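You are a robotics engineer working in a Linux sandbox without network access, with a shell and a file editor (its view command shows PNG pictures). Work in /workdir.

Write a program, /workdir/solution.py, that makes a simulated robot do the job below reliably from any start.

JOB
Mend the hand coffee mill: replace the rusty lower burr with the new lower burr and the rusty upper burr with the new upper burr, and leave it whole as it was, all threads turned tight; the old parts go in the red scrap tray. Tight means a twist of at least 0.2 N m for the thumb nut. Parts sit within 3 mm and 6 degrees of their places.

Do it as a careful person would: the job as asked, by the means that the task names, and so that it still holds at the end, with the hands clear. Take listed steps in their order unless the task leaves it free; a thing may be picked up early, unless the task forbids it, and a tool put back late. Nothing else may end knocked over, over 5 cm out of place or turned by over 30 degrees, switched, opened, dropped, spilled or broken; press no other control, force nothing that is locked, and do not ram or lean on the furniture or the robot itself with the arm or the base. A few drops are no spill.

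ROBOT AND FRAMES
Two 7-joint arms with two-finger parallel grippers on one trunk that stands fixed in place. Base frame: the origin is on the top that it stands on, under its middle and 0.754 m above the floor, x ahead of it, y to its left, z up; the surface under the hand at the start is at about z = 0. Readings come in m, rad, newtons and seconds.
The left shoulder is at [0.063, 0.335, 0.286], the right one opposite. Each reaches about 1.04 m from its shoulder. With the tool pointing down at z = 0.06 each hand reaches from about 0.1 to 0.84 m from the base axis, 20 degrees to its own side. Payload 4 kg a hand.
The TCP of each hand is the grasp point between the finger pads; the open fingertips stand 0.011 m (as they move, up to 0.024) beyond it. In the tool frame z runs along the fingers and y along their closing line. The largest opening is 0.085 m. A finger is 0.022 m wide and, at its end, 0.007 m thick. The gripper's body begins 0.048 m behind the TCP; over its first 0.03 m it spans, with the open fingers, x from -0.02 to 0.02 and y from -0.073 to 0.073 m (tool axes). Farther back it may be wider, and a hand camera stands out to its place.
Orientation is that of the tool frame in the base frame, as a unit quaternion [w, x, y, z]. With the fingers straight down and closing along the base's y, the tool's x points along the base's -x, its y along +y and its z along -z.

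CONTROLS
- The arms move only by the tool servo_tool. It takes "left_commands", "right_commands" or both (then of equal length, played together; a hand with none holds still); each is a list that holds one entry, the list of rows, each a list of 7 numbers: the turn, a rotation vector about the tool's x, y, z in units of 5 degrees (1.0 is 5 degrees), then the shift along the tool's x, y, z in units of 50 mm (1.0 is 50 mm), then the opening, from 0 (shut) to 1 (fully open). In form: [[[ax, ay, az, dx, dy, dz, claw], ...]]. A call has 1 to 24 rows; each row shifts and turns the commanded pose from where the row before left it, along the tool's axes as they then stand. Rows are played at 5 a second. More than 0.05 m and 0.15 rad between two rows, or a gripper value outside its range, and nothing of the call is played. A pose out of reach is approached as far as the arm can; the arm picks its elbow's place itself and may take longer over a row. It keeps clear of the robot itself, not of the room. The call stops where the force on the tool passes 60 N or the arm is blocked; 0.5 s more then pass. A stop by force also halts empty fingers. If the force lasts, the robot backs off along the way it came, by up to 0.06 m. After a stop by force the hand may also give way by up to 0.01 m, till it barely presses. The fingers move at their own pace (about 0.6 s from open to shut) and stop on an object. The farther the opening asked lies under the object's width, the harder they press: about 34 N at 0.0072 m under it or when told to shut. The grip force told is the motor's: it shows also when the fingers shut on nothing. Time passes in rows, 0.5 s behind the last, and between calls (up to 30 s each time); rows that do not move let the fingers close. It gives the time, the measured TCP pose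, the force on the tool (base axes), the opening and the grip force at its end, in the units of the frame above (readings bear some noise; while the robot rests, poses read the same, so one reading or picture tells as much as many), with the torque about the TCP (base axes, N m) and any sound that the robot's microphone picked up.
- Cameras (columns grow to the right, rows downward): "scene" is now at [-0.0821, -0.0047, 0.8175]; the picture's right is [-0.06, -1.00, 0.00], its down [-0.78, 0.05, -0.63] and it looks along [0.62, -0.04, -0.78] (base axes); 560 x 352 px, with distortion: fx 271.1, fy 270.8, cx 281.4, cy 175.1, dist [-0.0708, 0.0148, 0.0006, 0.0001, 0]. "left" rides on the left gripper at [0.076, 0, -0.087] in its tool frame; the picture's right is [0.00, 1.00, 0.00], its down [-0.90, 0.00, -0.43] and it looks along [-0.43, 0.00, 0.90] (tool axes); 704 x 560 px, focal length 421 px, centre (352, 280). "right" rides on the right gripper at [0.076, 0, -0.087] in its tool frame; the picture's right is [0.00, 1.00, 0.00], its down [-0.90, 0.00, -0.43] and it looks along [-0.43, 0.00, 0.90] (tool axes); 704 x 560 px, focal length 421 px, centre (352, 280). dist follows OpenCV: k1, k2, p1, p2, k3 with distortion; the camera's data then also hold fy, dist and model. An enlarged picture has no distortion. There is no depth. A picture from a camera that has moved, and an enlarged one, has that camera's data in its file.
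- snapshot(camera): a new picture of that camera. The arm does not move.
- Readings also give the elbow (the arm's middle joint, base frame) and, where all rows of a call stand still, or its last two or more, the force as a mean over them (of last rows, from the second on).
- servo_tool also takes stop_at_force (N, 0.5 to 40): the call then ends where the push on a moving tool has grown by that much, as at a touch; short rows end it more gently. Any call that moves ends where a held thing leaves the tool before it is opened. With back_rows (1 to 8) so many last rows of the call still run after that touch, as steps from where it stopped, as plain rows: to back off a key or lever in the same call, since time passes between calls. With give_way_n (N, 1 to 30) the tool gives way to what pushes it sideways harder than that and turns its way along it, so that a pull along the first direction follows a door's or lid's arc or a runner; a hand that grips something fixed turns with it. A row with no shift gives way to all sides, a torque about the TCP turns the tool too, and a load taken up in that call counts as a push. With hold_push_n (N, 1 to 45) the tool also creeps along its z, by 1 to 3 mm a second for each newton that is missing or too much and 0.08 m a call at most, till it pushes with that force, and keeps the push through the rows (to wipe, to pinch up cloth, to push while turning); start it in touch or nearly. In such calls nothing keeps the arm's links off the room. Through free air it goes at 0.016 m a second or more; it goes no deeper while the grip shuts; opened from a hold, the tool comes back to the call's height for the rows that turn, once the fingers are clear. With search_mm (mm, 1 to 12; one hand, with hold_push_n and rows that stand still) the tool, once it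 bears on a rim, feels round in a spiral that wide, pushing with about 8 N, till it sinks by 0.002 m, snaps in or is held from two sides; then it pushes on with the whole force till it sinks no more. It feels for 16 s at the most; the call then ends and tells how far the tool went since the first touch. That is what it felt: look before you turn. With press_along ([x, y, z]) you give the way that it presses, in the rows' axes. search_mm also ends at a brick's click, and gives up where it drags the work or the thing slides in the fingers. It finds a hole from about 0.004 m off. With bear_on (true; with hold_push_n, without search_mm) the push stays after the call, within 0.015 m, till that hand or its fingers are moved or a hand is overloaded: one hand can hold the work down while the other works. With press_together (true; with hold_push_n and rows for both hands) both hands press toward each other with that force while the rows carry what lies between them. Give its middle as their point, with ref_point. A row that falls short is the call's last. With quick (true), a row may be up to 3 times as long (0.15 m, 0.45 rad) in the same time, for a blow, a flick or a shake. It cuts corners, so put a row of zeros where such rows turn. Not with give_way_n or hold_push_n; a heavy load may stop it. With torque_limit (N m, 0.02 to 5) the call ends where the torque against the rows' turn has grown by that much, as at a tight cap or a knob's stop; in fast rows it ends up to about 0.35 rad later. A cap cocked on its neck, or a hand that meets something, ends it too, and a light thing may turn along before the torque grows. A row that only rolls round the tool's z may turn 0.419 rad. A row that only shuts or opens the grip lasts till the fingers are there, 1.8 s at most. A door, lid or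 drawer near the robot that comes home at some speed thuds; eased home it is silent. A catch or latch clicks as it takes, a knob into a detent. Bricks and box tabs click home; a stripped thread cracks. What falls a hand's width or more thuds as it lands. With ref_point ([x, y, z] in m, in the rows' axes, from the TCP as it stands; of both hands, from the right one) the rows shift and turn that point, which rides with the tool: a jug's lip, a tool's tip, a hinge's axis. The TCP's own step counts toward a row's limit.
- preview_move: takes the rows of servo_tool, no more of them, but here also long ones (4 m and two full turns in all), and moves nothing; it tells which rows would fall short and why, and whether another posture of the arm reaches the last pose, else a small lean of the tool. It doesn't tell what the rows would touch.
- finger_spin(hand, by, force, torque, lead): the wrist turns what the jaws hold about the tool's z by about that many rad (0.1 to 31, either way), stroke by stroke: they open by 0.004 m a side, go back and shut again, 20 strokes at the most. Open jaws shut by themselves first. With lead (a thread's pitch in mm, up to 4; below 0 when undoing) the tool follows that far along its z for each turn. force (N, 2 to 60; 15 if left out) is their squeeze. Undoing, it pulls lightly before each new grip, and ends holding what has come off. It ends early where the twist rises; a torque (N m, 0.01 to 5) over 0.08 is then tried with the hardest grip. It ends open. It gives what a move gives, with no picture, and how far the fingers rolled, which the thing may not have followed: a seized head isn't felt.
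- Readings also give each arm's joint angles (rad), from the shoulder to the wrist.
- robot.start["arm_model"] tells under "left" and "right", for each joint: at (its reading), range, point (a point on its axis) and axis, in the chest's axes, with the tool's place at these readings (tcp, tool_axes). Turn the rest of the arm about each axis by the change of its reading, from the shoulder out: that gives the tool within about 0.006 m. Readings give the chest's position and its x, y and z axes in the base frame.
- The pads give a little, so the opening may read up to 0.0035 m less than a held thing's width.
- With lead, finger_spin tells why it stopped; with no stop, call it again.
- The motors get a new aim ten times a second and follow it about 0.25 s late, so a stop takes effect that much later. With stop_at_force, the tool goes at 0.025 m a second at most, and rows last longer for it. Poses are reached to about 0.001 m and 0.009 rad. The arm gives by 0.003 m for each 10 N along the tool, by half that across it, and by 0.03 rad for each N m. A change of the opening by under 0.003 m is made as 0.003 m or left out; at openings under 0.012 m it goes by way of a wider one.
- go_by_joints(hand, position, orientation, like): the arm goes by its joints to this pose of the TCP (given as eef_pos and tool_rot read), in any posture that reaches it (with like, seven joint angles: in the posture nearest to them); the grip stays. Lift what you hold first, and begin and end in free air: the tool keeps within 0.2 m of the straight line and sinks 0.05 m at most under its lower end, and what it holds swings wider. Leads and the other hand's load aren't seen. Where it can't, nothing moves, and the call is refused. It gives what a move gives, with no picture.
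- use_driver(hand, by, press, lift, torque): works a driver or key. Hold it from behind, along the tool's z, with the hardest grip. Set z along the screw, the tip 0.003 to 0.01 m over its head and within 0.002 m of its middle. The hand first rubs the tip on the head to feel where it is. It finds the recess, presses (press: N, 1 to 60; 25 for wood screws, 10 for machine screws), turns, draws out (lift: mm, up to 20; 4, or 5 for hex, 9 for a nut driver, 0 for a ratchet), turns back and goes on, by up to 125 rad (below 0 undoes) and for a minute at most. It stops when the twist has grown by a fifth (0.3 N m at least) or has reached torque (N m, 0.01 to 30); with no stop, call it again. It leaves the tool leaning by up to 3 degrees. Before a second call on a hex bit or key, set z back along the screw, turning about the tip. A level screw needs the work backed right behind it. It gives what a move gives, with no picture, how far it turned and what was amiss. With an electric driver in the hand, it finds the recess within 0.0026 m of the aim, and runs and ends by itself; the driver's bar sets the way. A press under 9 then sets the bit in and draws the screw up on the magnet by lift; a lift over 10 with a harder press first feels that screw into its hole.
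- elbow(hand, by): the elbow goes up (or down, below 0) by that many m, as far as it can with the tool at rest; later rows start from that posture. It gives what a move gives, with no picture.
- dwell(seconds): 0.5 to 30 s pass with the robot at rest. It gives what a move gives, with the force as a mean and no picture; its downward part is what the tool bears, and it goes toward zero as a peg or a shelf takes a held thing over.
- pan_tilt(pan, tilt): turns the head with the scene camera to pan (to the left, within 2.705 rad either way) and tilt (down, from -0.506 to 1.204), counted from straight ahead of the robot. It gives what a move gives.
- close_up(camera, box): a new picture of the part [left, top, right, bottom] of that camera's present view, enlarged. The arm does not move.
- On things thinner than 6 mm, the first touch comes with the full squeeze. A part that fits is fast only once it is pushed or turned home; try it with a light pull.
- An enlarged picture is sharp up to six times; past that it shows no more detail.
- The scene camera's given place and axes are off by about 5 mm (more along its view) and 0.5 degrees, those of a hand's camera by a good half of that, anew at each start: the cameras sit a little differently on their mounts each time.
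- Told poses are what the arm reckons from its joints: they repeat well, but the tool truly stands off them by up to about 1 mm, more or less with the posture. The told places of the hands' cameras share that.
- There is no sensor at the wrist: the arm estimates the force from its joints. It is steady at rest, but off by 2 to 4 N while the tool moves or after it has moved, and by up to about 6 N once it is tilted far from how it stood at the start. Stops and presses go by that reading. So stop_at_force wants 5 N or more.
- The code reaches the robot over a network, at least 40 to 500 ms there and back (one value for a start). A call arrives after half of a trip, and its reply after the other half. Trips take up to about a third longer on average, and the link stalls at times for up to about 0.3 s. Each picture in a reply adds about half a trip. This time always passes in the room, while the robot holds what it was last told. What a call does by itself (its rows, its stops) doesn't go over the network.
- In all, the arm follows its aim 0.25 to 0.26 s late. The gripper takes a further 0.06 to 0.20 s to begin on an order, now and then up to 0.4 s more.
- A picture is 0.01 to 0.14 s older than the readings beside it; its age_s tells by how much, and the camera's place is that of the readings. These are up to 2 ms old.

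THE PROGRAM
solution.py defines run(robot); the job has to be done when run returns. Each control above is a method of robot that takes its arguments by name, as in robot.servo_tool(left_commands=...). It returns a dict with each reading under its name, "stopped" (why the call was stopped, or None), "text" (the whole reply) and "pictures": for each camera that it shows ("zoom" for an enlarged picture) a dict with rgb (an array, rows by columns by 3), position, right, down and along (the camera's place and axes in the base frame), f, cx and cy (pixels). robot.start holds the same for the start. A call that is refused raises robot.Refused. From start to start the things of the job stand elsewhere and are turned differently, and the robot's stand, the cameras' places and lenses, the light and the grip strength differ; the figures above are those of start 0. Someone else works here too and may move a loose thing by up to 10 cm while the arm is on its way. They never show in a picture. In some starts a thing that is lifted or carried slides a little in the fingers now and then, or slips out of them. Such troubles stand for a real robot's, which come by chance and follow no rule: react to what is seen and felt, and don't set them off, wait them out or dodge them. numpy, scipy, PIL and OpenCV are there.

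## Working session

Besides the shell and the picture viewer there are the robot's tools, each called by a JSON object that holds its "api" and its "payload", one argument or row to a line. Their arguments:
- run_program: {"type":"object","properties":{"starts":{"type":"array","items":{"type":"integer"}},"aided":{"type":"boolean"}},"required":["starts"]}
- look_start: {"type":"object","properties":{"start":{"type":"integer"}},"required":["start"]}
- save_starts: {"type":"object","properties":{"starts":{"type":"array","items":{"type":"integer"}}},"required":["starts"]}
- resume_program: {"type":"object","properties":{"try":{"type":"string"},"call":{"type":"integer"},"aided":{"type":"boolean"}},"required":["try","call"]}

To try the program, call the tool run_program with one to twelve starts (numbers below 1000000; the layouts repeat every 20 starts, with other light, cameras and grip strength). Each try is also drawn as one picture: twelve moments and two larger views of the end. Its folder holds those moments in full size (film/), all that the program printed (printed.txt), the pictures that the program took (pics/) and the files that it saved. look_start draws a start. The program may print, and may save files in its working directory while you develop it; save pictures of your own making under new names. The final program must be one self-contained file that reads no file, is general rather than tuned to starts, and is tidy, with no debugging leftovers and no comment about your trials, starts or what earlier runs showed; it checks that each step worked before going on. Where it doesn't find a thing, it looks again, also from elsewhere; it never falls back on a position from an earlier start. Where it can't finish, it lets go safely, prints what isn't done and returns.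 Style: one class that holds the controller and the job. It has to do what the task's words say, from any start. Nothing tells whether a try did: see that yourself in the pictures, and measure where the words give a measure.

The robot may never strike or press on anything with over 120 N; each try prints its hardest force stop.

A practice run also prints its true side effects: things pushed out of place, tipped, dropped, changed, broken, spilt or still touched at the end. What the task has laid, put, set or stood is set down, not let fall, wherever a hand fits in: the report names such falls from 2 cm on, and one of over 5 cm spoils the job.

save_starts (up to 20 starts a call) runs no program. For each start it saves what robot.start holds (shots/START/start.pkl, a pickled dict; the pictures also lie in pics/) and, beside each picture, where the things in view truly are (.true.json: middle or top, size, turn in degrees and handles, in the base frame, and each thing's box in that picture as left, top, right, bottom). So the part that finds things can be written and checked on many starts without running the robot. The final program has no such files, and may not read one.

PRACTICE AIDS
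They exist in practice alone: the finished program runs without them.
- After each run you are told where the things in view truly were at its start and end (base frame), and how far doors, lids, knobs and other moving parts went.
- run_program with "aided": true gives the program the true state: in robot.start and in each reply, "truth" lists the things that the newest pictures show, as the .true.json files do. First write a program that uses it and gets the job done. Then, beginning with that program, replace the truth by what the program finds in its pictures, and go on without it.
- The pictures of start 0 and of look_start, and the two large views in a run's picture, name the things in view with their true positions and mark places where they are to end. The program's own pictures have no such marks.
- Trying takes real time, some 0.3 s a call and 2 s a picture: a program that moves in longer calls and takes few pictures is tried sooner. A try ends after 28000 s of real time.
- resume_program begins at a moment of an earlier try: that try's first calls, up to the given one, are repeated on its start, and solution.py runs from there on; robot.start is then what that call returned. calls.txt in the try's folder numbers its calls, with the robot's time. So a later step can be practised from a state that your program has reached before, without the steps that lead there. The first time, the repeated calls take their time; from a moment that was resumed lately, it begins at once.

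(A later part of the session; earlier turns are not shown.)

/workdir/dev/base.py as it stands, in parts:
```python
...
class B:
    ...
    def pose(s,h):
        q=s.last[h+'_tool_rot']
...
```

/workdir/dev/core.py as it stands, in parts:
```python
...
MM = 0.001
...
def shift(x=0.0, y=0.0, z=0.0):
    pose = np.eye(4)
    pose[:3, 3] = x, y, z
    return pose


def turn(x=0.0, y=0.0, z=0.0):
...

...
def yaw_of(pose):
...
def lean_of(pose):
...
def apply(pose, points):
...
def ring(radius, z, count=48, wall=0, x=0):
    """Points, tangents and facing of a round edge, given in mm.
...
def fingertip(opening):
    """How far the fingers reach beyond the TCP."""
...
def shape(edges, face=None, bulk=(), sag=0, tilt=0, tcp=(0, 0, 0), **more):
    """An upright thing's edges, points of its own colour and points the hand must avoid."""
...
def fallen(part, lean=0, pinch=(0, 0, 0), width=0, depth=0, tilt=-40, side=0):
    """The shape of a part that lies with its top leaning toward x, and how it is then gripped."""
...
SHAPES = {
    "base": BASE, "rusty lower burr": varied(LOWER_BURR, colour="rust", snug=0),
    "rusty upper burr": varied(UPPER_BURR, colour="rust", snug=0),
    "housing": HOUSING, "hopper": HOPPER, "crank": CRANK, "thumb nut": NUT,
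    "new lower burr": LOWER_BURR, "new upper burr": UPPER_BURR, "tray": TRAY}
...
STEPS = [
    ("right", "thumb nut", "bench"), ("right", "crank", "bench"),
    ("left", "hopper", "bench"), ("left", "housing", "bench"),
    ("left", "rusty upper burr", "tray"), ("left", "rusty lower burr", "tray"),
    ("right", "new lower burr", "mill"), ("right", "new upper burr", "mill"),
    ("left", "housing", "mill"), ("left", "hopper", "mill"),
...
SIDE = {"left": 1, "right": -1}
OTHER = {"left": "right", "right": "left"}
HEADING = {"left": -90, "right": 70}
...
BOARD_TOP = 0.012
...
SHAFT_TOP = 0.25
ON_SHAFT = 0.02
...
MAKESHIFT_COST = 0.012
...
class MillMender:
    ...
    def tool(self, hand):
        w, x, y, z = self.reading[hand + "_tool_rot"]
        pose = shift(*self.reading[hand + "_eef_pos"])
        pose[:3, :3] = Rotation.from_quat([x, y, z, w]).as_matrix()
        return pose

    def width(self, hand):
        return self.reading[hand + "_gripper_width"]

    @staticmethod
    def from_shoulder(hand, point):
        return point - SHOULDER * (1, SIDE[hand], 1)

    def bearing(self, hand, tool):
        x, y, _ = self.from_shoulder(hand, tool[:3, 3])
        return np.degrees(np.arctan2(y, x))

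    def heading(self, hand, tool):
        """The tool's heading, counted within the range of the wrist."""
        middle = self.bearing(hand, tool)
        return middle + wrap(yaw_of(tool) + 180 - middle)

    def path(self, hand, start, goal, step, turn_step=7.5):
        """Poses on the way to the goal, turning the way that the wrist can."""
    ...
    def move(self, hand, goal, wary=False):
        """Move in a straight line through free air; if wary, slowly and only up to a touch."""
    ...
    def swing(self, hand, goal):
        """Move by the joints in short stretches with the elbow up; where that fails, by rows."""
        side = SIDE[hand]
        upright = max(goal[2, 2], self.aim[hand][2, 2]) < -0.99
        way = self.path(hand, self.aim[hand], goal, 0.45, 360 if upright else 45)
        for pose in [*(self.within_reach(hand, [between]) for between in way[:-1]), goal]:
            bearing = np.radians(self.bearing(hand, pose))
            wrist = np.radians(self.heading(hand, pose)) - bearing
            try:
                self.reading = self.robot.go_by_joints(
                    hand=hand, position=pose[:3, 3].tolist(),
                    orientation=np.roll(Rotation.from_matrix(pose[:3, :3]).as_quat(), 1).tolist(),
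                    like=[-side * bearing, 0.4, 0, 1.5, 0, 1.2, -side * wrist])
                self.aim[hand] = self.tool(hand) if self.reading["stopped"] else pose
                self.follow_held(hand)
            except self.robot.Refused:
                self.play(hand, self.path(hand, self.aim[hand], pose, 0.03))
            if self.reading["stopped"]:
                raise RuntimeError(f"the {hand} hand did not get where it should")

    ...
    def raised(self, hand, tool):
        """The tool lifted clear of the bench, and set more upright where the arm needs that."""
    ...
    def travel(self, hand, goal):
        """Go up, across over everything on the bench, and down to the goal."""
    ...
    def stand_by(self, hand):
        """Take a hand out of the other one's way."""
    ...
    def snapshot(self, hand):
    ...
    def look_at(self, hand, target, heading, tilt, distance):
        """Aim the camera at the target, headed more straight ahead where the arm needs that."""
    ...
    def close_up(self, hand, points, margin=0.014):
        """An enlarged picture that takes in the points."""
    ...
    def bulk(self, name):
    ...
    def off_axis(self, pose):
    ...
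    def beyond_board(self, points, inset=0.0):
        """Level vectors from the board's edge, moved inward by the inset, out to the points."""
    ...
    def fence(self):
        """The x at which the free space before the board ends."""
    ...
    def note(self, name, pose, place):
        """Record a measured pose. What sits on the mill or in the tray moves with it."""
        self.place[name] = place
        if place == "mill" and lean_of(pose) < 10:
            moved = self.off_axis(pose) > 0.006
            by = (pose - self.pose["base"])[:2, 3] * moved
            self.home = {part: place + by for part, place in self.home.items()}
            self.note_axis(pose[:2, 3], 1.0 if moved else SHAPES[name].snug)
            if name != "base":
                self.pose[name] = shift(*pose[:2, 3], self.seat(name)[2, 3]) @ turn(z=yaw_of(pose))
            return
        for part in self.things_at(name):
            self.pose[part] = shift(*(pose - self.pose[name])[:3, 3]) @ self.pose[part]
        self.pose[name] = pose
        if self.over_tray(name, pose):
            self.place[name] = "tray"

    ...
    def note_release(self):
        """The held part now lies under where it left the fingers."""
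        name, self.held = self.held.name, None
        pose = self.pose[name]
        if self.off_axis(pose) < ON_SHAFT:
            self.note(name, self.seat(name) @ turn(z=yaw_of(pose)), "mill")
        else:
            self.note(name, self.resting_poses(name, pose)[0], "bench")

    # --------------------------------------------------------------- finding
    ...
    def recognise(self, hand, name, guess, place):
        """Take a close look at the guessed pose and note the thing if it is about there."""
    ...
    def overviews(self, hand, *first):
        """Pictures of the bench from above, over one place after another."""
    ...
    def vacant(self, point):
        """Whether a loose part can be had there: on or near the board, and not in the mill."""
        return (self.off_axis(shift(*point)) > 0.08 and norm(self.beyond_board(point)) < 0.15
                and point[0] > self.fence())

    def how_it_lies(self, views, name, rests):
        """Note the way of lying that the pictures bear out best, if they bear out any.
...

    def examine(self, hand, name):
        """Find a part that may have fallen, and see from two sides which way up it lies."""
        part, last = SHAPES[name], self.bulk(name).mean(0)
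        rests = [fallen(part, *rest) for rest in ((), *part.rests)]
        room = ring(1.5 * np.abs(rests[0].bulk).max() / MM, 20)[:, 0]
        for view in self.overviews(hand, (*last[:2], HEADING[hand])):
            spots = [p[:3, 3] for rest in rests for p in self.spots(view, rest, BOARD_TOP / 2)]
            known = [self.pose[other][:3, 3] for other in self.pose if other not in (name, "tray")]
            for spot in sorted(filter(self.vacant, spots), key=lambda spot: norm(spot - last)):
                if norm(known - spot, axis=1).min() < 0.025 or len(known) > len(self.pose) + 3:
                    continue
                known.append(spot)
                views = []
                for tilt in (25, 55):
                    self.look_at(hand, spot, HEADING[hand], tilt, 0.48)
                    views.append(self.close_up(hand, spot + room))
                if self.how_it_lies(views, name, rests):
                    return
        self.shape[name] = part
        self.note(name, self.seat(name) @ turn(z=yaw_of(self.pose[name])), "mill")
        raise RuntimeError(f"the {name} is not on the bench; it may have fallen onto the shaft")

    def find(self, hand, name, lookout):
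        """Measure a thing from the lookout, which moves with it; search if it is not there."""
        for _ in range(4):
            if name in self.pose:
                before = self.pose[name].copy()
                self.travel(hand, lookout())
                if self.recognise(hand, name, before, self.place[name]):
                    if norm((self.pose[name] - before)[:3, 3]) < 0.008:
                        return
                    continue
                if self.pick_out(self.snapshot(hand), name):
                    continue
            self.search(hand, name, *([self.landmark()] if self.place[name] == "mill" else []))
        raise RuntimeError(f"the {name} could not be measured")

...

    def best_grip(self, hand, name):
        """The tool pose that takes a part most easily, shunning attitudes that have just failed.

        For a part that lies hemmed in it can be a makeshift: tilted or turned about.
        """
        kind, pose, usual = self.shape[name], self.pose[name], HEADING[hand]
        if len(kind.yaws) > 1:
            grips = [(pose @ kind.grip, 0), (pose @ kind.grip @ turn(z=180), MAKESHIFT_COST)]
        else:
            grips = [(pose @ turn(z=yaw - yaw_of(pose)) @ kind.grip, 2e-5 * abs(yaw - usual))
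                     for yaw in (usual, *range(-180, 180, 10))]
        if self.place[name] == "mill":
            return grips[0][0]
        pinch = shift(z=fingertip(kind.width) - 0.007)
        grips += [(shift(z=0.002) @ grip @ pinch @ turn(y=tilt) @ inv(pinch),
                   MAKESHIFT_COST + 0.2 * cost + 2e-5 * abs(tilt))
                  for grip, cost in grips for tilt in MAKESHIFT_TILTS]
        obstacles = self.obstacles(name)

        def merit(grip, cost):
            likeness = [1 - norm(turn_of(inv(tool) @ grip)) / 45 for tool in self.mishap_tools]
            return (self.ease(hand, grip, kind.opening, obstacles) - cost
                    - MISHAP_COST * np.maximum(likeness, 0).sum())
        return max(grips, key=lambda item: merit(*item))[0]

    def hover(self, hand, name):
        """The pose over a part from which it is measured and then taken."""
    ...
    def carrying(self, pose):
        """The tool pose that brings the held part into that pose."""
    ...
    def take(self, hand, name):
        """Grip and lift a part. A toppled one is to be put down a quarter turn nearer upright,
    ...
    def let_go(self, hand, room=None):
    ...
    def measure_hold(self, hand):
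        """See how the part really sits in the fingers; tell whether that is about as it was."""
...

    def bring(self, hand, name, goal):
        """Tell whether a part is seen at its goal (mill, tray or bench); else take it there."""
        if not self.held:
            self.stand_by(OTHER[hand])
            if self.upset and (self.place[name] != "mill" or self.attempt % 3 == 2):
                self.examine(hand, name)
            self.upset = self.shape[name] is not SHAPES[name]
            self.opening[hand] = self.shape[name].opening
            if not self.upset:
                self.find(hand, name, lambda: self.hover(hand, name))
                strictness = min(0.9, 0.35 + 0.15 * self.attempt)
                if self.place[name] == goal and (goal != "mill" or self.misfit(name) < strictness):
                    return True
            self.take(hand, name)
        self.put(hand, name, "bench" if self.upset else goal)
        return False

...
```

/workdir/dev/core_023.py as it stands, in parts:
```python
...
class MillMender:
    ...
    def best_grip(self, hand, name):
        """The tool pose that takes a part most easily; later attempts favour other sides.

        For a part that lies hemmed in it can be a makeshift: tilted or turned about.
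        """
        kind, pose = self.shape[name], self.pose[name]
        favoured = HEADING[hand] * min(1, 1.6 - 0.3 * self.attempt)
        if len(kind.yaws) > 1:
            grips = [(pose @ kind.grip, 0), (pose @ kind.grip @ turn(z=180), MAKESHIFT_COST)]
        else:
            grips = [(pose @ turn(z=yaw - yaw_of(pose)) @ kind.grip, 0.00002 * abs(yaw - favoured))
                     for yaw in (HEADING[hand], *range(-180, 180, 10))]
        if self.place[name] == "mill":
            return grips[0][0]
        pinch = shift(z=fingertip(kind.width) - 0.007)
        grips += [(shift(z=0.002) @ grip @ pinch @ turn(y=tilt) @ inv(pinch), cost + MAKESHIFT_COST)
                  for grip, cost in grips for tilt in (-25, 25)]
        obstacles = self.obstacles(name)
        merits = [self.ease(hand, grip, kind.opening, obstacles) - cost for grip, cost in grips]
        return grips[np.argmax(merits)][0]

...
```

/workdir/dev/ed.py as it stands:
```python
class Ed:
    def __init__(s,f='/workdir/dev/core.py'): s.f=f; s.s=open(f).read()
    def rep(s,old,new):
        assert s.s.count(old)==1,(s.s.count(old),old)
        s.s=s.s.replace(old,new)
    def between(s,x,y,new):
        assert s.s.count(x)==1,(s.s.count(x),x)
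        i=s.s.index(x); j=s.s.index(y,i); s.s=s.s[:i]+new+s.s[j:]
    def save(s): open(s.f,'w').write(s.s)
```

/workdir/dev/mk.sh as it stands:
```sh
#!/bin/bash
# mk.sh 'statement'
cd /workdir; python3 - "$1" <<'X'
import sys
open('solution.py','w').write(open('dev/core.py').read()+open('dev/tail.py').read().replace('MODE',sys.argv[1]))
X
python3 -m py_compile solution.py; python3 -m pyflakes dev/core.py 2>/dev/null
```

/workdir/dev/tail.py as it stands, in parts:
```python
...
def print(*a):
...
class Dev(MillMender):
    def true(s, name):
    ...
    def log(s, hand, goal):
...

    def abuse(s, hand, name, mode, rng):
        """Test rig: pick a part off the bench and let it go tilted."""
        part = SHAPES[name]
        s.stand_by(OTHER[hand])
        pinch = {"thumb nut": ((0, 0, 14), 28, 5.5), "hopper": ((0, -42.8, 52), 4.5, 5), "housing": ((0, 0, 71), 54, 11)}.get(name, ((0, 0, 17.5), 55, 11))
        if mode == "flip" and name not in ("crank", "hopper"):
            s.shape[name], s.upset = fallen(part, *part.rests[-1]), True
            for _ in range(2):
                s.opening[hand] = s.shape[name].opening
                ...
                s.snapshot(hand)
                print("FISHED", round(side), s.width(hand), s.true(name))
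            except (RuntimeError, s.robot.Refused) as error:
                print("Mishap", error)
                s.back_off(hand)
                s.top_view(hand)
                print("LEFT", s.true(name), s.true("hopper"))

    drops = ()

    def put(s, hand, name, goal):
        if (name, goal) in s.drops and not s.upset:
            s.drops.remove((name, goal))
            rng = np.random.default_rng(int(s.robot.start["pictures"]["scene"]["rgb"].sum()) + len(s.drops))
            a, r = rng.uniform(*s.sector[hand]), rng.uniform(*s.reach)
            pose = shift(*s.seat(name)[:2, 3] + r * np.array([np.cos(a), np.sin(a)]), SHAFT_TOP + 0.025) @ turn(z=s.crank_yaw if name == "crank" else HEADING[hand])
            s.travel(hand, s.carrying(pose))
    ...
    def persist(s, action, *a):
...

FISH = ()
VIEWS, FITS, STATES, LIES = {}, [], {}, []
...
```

View /tmp/a.png

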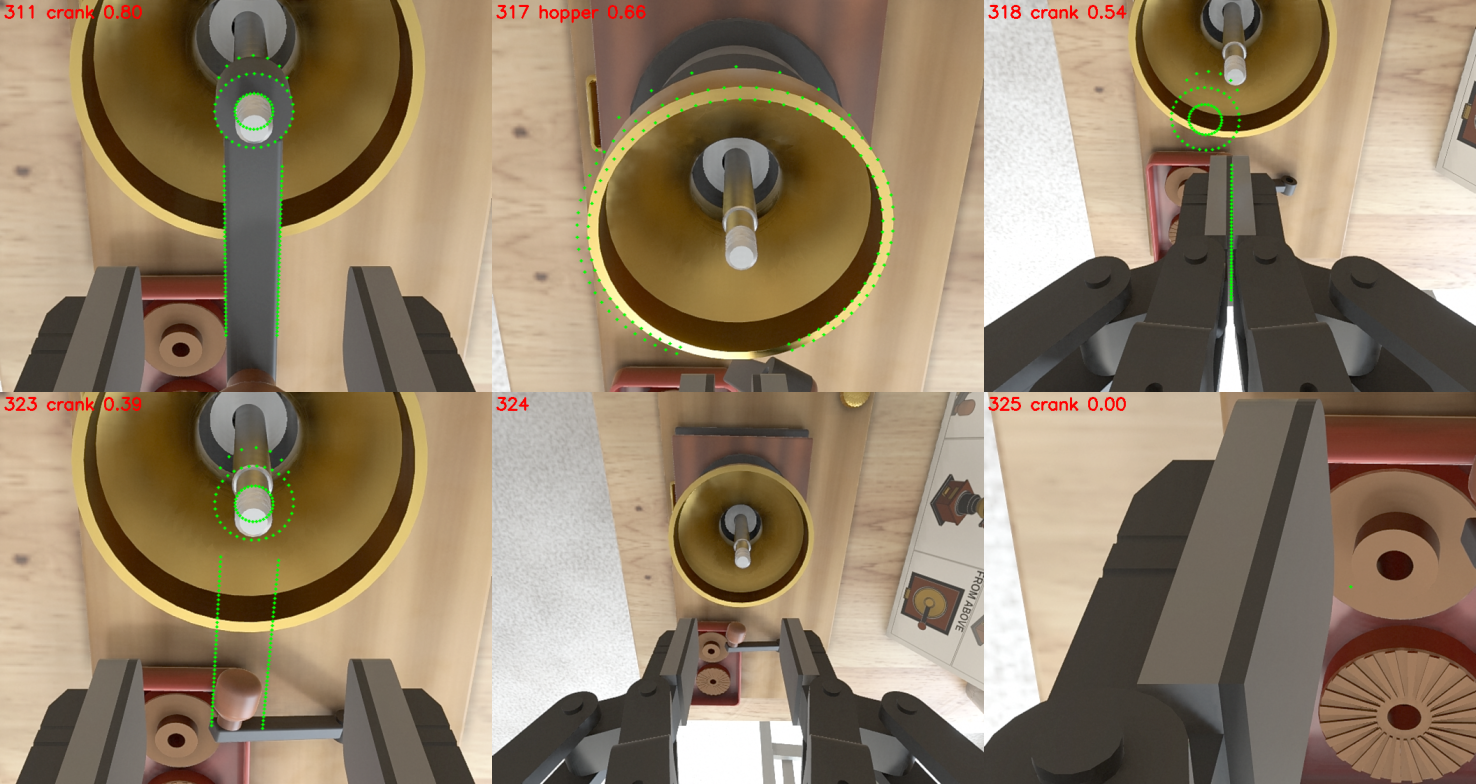

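```bash
cd /workdir; python3 - <<'X'
import glob,re,collections
tot=collections.Counter(); n=0
for f in sorted(glob.glob('runs/0*/log.txt')):
    L=open(f).read().split('\n'); step=''
    for i,l in enumerate(L):
        if l.startswith('STEP'): step=l[5:60].split(' call')[0]
        if l.startswith('Mishap') and ('slipped' in l or 'shifted' in l):
            p=next(x for x in L[i-1::-1] if x.startswith('  ['))
            g=next((x for x in L[i-1::-1] if 'grip.fingers' in x),'')
            P=lambda x: ' '.join(re.sub(r'\s+',' ',x).split(' h')[0].split()[1:2]+re.sub(r'\s+',' ',x).split('] h')[0].split()[4:])
            print(f[5:-8],step,l[12:40],'|',P(g),'->',P(p))
X
grep -h -A0 "MISFIT" runs/019*/log.txt runs/025*/log.txt | awk '{n=$2" "$3" "$4; sub(/ [0-9.]+.*/,"",n); for(i=1;i<=NF;i++) if($i=="axis") v=$(i-1); a[n]=a[n]" "v} END{for(k in a) print k":"a[k]}'
```

```text
013_start16 bring ('right', 'new lower burr', 'mill') new lower burr slipped out o | t467.4 grip.fingers [ 566.7 -346.7 26.1 -> t469.0 lift.feel [ 566.7 -346.6 47.6
013_start16 bring ('right', 'thumb nut', 'mill') thumb nut slipped out of the | t710.4 grip.fingers [385.2 -87.9 39.4 -> t714.6 travel.move [385.1 -88. 250.7
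013_start2 bring ('left', 'housing', 'mill') housing slipped out of the f | t493.2 grip.fingers [475.9 256.1 88. -> t495.2 lift.feel [475.8 255.7 118.3
013_start3 bring ('left', 'hopper', 'mill') hopper slipped out of the fi | t516.0 grip.fingers [431.9 140.3 77.3 -> t519.0 travel.move [432.8 140.4 201.9
013_start3 bring ('right', 'crank', 'mill') crank slipped out of the fin | t580.9 grip.fingers [ 434.8 -289.1 37.4 -> t584.8 travel.move [ 434.8 -288.8 297.
013_start6 bring ('left', 'hopper', 'mill') hopper slipped out of the fi | t522.7 grip.fingers [432.2 139. 76.6 -> t525.4 travel.move [431.9 139.7 151.6
013_start6 bring ('left', 'hopper', 'mill') hopper slipped out of the fi | t535.8 grip.fingers [420.3 137.7 77.1 -> t535.8 grip.fingers [420.3 137.7 77.1
013_start9 bring ('right', 'new lower burr', 'mill') new lower burr slipped out o | t408.8 grip.fingers [ 616.4 -230.9 35.8 -> t412.5 travel.move [ 615.8 -230.5 221.6
015_start24 bring ('left', 'housing', 'bench') housing slipped out of the f | t1136.7 grip.fingers [425.8 300. 51.7 -> t1142.1 travel.move [425.5 299.5 184.2
016_start22 bring ('right', 'new upper burr', 'bench') new upper burr slipped out o | t840.2 grip.fingers [ 622.9 -309.2 45.9 -> t850.7 put.travel [ 620.4 -316.6 310.9
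016_start25 bring ('left', 'hopper', 'bench') hopper slipped out of the fi | t610.1 grip.fingers [491.5 116.5 73.5 -> t612.1 lift.feel [491.7 116.8 104.1
017_start3 bring ('left', 'housing', 'bench') housing slipped out of the f | t289.1 grip.fingers [555.3 -24.3 181.3 -> t294.4 lift.feel [556.5 -23.2 295.2
017_start4 bring ('right', 'crank', 'bench') crank slipped out of the fin | t204.4 grip.fingers [504.6 40.9 250.5 -> t220.6 travel.move [ 384.4 -259.2 257.4
017_start4 bring ('left', 'hopper', 'mill') hopper slipped out of the fi | t583.5 grip.fingers [383.4 190.4 77.5 -> t586.5 travel.move [382.8 190.9 217.9
017_start4 bring ('right', 'thumb nut', 'mill') thumb nut slipped out of the | t696.5 grip.fingers [ 403.1 -111.2 39.1 -> t699.8 travel.move [ 403.5 -111.5 183.
017_start58 bring ('right', 'thumb nut', 'mill') thumb nut slipped out of the | t1084.6 grip.fingers [405.5 -94.8 39.4 -> t1178.1 travel.move [ 502.1 -258.3 409.5
017_start6 bring ('right', 'crank', 'mill') crank slipped out of the fin | t591.6 grip.fingers [ 434.8 -268.6 37.6 -> t595.3 travel.move [ 435. -269.4 222.9
019_start58 bring ('right', 'thumb nut', 'bench') thumb nut slipped out of the | t181.9 grip.fingers [504.9 20.9 271.1 -> t193.7 put.travel [467. -2.5 306.5
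019_start65 bring ('right', 'new upper burr', 'mill') new upper burr slipped out o | t535.8 grip.fingers [ 594.1 -305.8 35.3 -> t538.0 lift.feel [ 594.2 -305.5 64.9
019_start67 bring ('left', 'housing', 'mill') housing has shifted in the f | t503.5 grip.fingers [475.8 255.6 88.5 -> t509.6 travel.move [555.7 114.7 351.4
019_start69 bring ('right', 'new upper burr', 'mill') new upper burr slipped out o | t530.0 grip.fingers [ 593.1 -306.5 35.7 -> t531.6 lift.feel [ 593.5 -306.2 58.1
019_start69 bring ('left', 'hopper', 'mill') hopper slipped out of the fi | t635.3 grip.fingers [432.5 119.9 77. -> t638.5 travel.move [432.6 120.2 223.8
019_start71 bring ('left', 'housing', 'mill') housing slipped out of the f | t508.9 grip.fingers [473.6 256.4 87.5 -> t510.6 lift.feel [474.1 256.3 118.3
019_start71 bring ('right', 'crank', 'mill') crank slipped out of the fin | t618.4 grip.fingers [ 475.5 -290.2 38.9 -> t620.4 lift.feel [ 475.1 -289.5 69.1
019_start72 bring ('right', 'new upper burr', 'mill') new upper burr slipped out o | t579.5 grip.fingers [ 543.3 -255.9 34.8 -> t583.3 travel.move [ 543.3 -256. 193.7
019_start73 bring ('right', 'thumb nut', 'bench') thumb nut slipped out of the | t178.3 grip.fingers [555.5 -29.3 270.9 -> t187.7 put.travel [555.1 -29.9 312.
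019_start73 bring ('right', 'thumb nut', 'bench') thumb nut slipped out of the | t207.5 grip.fingers [555.4 -29.5 270.6 -> t216.8 put.travel [554.5 -29.2 311.
019_start76 bring ('right', 'new upper burr', 'mill') new upper burr slipped out o | t531.6 grip.fingers [ 542.8 -254.6 35.5 -> t535.4 travel.move [ 542.1 -254.4 228.4
019_start76 bring ('left', 'hopper', 'mill') hopper slipped out of the fi | t647.1 grip.fingers [382.1 169.3 77.1 -> t649.2 lift.feel [382. 169.3 107.2
020_start4 bring ('right', 'crank', 'bench') crank slipped out of the fin | t212.0 grip.fingers [504.2 40.9 250.2 -> t217.2 travel.move [ 429.4 -146.8 310.6
023_start0 fish_out ('right',) thumb nut slipped out of the | t277.0 grip.fingers [503.2 41.2 250.3 -> t328.7 lift.feel [502.3 16.6 266.9
023_start0 bring ('left', 'hopper', 'mill') hopper slipped out of the fi | t853.6 grip.fingers [381.5 169.5 77.9 -> t857.7 travel.move [381.7 169.8 230.7
023_start10 fish_out ('right',) thumb nut slipped out of the | t716.3 grip.fingers [554.7 -9.8 250.4 -> t765.0 put.travel [556.3 -34.7 311.
023_start11 bring ('right', 'thumb nut', 'bench') thumb nut slipped out of the | t224.5 grip.fingers [555.6 -30.5 271.5 -> t235.2 put.travel [555.4 -31. 312.
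023_start2 bring ('left', 'housing', 'mill') housing slipped out of the f | t446.9 grip.fingers [474.8 253.9 88.5 -> t448.8 lift.feel [474.8 253.6 119.2
024_start10 bring ('right', 'thumb nut', 'bench') thumb nut slipped out of the | t861.8 grip.fingers [ 489.4 -188.8 38.6 -> t867.2 travel.move [ 489.3 -188.3 216.8
024_start10 bring ('right', 'crank', 'mill') crank slipped out of the fin | t1162.8 grip.fingers [ 453.5 -291.3 37.6 -> t1166.9 travel.move [ 453.2 -291.1 235.9
024_start58 bring ('right', 'thumb nut', 'bench') thumb nut slipped out of the | t375.1 grip.fingers [424.8 -97.5 38.4 -> t397.4 put.travel [ 485.5 -144.5 310.1
024_start58 bring ('right', 'crank', 'mill') crank slipped out of the fin | t690.1 grip.fingers [ 424.3 -237.8 37.2 -> t694.7 travel.move [ 424.3 -237.2 310.
024_start58 bring ('right', 'crank', 'mill') crank slipped out of the fin | t1164.6 grip.fingers [ 425.6 -236.7 38.1 -> t1169.2 travel.move [ 425.4 -236.9 309.4
024_start9 bring ('right', 'crank', 'bench') crank slipped out of the fin | t231.9 grip.fingers [552.9 -7.7 250.1 -> t239.7 travel.move [ 472.8 -287.7 310.
025_start1000 bring ('right', 'crank', 'mill') crank has shifted in the fin | t640.4 grip.fingers [503.8 39.8 250.1 -> t643.2 travel.move [505.6 38.9 310.7
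025_start1000 bring ('right', 'crank', 'mill') crank slipped out of the fin | t640.4 grip.fingers [503.8 39.8 250.1 -> t646.9 travel.move [503.2 31.9 309.8
025_start1001 bring ('left', 'rusty upper burr', 'tray') rusty upper burr slipped out | t345.2 grip.fingers [555.1 -24.9 152.9 -> t348.8 lift.feel [555.4 -25.3 235.2
025_start1001 bring ('right', 'new upper burr', 'mill') new upper burr slipped out o | t493.3 grip.fingers [ 593.4 -306.5 34.7 -> t497.6 travel.move [ 592.9 -307. 289.1
025_start1010 bring ('right', 'new lower burr', 'mill') new lower burr slipped out o | t464.3 grip.fingers [ 557.3 -229.5 34.6 -> t468.9 travel.move [ 557.2 -229.2 309.1
025_start1011 bring ('right', 'new upper burr', 'mill') new upper burr slipped out o | t519.5 grip.fingers [ 592.5 -305.9 34.3 -> t525.5 travel.move [ 537.9 -218.5 309.2
new upper burr: 0.15 0.17 0.16 0.21 0.12 0.19 0.08 0.16 0.26 0.14 0.15 0.16 0.28 0.11 0.17 0.18 0.09 0.15 0.15 0.13 0.1 0.15 0.14
hopper: 0.09 0.42 0.24 0.28 0.31 0.35 0.34 0.56 0.37 0.31 0.47 0.6 0.4 0.62 0.47 0.32 0.42 0.18 0.38 0.49 0.36 0.35 0.18 0.35 0.57 0.43 0.28 0.29 0.57 0.31 0.39 0.24 0.42 0.26 0.69 0.05 0.42 0.27 0.08 0.14 0.16 0.12 0.49 0.36 0.38
thumb nut: 0.03 0.01 0.04 0.01 0.02 0.0 0.05 0.01 0.06 0.01 0.02 0.0 0.05 0.01 0.02 0.03 0.03 0.0 0.03 0.01 0.05 0.0 0.11 0.12 0.07 0.08 0.1 0.1 0.02 0.06 0.06 0.06 0.11 0.04 0.11 0.11 0.09 0.14 0.05 0.06 0.11 0.06 0.06 0.07
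crank: 0.09 0.04 0.02 0.07 0.29 0.49 0.04 0.1 0.12 0.03 0.44 0.69 0.06 0.01 0.02 0.05 0.06 0.08 0.15 0.12 0.04 0.12 0.55 0.29 0.33 0.12 0.05 0.2 0.11 0.37 0.71 0.12 0.09 0.22 0.21 0.66 0.32 0.33 0.27 0.17 0.21 0.26 0.14 0.14 0.35 0.58
housing: 0.25 0.07 0.14 0.13 0.29 0.48 0.34 0.54 0.15 0.33 0.26 0.26 0.39 0.58 0.22 0.49 0.2 0.48 0.43 0.31 0.28 0.34 0.45 0.4
  : 0.11 0.15 0.25 0.09 0.09 0.03 0.01 0.04 0.14 0.17 0.07 0.24 0.02 0.04 0.01 0.07 0.23 0.16 0.14 0.31 0.29 0.02 0.0 0.49 0.07 0.21 0.13 0.34 0.04 0.05 0.01 0.1 0.16 0.12 0.29 0.37 0.12 0.06 0.01 0.03 0.33 0.19 0.48 0.47 0.44 0.02 0.0 0.69 0.19 0.08 0.34 0.4 0.06 0.05 0.01 0.01 0.17 0.16 0.54 0.47 0.02 0.02 0.03 0.05 0.11 0.26 0.15 0.42 0.06 0.03 0.0 0.08 0.18 0.14 0.33 0.38 0.15 0.03 0.01 0.12 0.16 0.15 0.26 0.36 0.04 0.05 0.0 0.12 0.11 0.16 0.26 0.18 0.55 0.1 0.28 0.39 0.35 0.29 0.11 0.12 0.33 0.18 0.11 0.58 0.22 0.43 0.12 0.07 0.08 0.05 0.13 0.17 0.49 0.29 0.2 0.1 0.1 0.11 0.1 0.18 0.2 0.31 0.37 0.02 0.06 0.71 0.18 0.09 0.48 0.24 0.12 0.06 0.06 0.09 0.12 0.15 0.43 0.26 0.22 0.11 0.04 0.21 0.18 0.15 0.31 0.05 0.66 0.32 0.11 0.11 0.33 0.19 0.13 0.28 0.27 0.27 0.09 0.14 0.17 0.11 0.1 0.34 0.14 0.21 0.05 0.06 0.26 0.15 0.15 0.45 0.12 0.14 0.11 0.06 0.14 0.18 0.14 0.4 0.36 0.35 0.06 0.07
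new lower burr: 0.11 0.14 0.23 0.07 0.16 0.33 0.19 0.17 0.11 0.18 0.16 0.11 0.1 0.18 0.13 0.1 0.18 0.12 0.18 0.19 0.11 0.15 0.18
```

```bash
cd /workdir/dev; cp core.py core_025.py; cat > e.py <<'X'
from ed import Ed
e=Ed()
# snug parts: forget the old place once they are back on the shaft
e.rep('''        if self.off_axis(pose) < ON_SHAFT:
            self.note(name, self.seat(name) @ turn(z=yaw_of(pose)), "mill")
        else:''','''        if self.off_axis(pose) < ON_SHAFT:
            self.note(name, self.seat(name) @ turn(z=yaw_of(pose)), "mill")
            if SHAPES[name].snug:
                self.home.pop(name, None)
        else:''')
e.rep('''                self.aim[hand] = self.tool(hand)
            else:
                self.measure_hold(hand)
''','''                self.aim[hand] = self.tool(hand)
                self.move(hand, self.carrying(shift(*(self.pose[name] - pose)[:3, 3]) @ pose))
            else:
                self.measure_hold(hand)
''')
e.rep('''        return (self.off_axis(shift(*point)) > 0.08 and norm(self.beyond_board(point)) < 0.15
                and point[0] > self.fence())''','''        return (np.abs(apply(inv(self.pose["base"]), point)[:2]).max() > 0.081
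                and norm(self.beyond_board(point)) < 0.15 and point[0] > self.fence())''')
e.between('''    def examine(self, hand, name):''','''    def find(self''','''    def examine(self, hand, name):
        """Seek a fallen part on the bench; tell whether two views show which way up it lies."""
        part, last = SHAPES[name], self.bulk(name).mean(0)
        rests = [fallen(part, *rest) for rest in ((), *part.rests)]
        room = ring(1.5 * np.abs(rests[0].bulk).max() / MM, 20)[:, 0]
        known = [self.pose[other][:3, 3] for other in self.pose if other not in (name, "tray")]
        self.stand_by(OTHER[hand])
        for view in self.overviews(hand, (*last[:2], HEADING[hand])):
            spots = [p[:3, 3] for rest in rests for p in self.spots(view, rest, BOARD_TOP / 2)]
            enough = len(known) + 3
            for spot in sorted(filter(self.vacant, spots), key=lambda spot: norm(spot - last)):
                if norm(known - spot, axis=1).min() < 0.025 or len(known) == enough:
                    continue
                known.append(spot)
                views = []
                for tilt in (25, 55):
                    self.look_at(hand, spot, HEADING[hand], tilt, 0.48)
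                    views.append(self.close_up(hand, spot + room))
                if self.how_it_lies(views, name, rests):
                    return True
        return False

    def track_down(self, hand, name):
        """Find a part after a mishap. If it is on neither side of the bench, it is on the mill."""
        seat = self.seat(name) @ turn(z=yaw_of(self.pose[name]))
        if self.off_axis(self.pose[name]) < 0.08:
            self.stand_by(OTHER[hand])
            self.travel(hand, self.raised(hand, self.usual_grip(hand, SHAPES[name], seat)))
            if self.recognise(hand, name, seat, "mill"):
                return
        if not self.examine(hand, name) and not self.examine(OTHER[hand], name):
            self.note(name, seat, "mill")

''')
e.rep('''        self.place[name] = place
        if place == "mill" and lean_of(pose) < 10:
''','''        self.place[name] = place
        if place == "mill":
            self.shape[name] = SHAPES[name]
        if place == "mill" and lean_of(pose) < 10:
''')
e.between('''        kind, pose, usual = self.shape[name]''','''        pinch = shift(z=fingertip(kind.width)''','''        kind, pose = self.shape[name], self.pose[name]
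        usual = self.usual_grip(hand, kind, pose)
        if self.place[name] == "mill":
            return usual
        if len(kind.yaws) > 1:
            grips = [(usual, 0), (usual @ turn(z=180), MAKESHIFT_COST)]
        else:
            grips = [(pose @ turn(z=yaw) @ inv(pose) @ usual, 2e-5 * abs(yaw))
                     for yaw in range(-180, 180, 10)]
''')
e.rep('''    def best_grip(self, hand, name):''','''    @staticmethod
    def usual_grip(hand, kind, pose):
        """The tool pose that takes a part with room all round it."""
        round_about = HEADING[hand] - yaw_of(pose) if len(kind.yaws) == 1 else 0
        return pose @ turn(z=round_about) @ kind.grip

    def best_grip(self, hand, name):''')
e.between('''    def bring(self, hand, name, goal):''','''            self.upset = self.shape[name] is not''','''    def hand_for(self, name, usual):
        """The hand that holds a part; else the usual one, unless the part lies beyond the mill."""
        if self.held:
            return self.held.hand
        aside = SIDE[usual] * (self.bulk(name).mean(0)[1] - self.pose["base"][1, 3])
        return OTHER[usual] if self.place[name] != "mill" and aside < -0.03 else usual

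    def bring(self, hand, name, goal):
        """Tell whether a part is seen at its goal (mill, tray or bench); else take it there."""
        if self.upset and not self.held:
            self.track_down(self.hand_for(name, hand), name)
        hand = self.hand_for(name, hand)
        if not self.held:
            self.stand_by(OTHER[hand])
''')
e.save()
X
python3 e.py; sed -n '/def bring/,/def fasten/p' core.py
```

```text
    def bring(self, hand, name, goal):
        """Tell whether a part is seen at its goal (mill, tray or bench); else take it there."""
        if self.upset and not self.held:
            self.track_down(self.hand_for(name, hand), name)
        hand = self.hand_for(name, hand)
        if not self.held:
            self.stand_by(OTHER[hand])
            self.upset = self.shape[name] is not SHAPES[name]
            self.opening[hand] = self.shape[name].opening
            if not self.upset:
                self.find(hand, name, lambda: self.hover(hand, name))
                strictness = min(0.9, 0.35 + 0.15 * self.attempt)
                if self.place[name] == goal and (goal != "mill" or self.misfit(name) < strictness):
                    return True
            self.take(hand, name)
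        self.put(hand, name, "bench" if self.upset else goal)
        return False

    def fasten(self, hand, name):
```

```bash
cd /workdir/dev; cat > e.py <<'X'
from ed import Ed
e=Ed('/workdir/dev/tail.py')
e.between('''    def abuse(s, hand''','''    drops = ()''','''    def tumble(s, name="crank", times=3):
        rng = np.random.default_rng(int(s.robot.start["pictures"]["scene"]["rgb"].sum()))
        s.persist(s.survey)
        usual = next(h for h, n, g in STEPS if n == name)
        for h, n, g in STEPS:
            if n == name:
                break
            s.persist(s.bring, h, n, g)
        for k in range(times):
            try:
                hand = s.hand_for(name, usual)
                s.stand_by(OTHER[hand])
                s.opening[hand] = SHAPES[name].opening
                s.find(hand, name, lambda: s.hover(hand, name))
                s.take(hand, name)
                r, tilt = rng.choice([0, rng.uniform(0, 0.09)]), rng.uniform(0, 50) * (name == "crank")
                pose = shift(*s.seat(name)[:2, 3] + r * np.array([-0.3, 0.95 * SIDE[usual]]), SHAFT_TOP + 0.03) @ turn(z=s.crank_yaw if name == "crank" else HEADING[hand])
                pose = pose @ shift(-0.021) @ turn(y=-tilt) @ shift(0.021)
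                pose = shift(z=max(0, r - 0.02) * np.sin(np.radians(tilt))) @ pose
                s.travel(hand, s.carrying(pose))
                s.let_go(hand, 0.004)
                s.snapshot(hand)
                print("DROPPED", name, hand, round(r * 1000), round(tilt), s.true(name))
            except (RuntimeError, s.robot.Refused) as error:
                print("RIG FAILED", error)
            s.mishap = s.upset = True
            out = s.persist(s.bring, usual, name, "bench" if k < times - 1 else "mill")
            print("RECOVERED", name, out, s.true(name))
            if out != "done":
                break

    lost = 0

    def examine(s, hand, name):
        r = super().examine(hand, name)
        s.lost = 0 if r else s.lost + 1
        if s.lost >= LOST:
            raise KeyError("lost")
        return r

''')
e.rep("FISH = ()","LOST = 99")
e.save()
X
python3 e.py; cd ..; dev/mk.sh 'globals().update(LOST=2, ATTEMPTS=8); m.tumble()'
```

```text
(no output)
```

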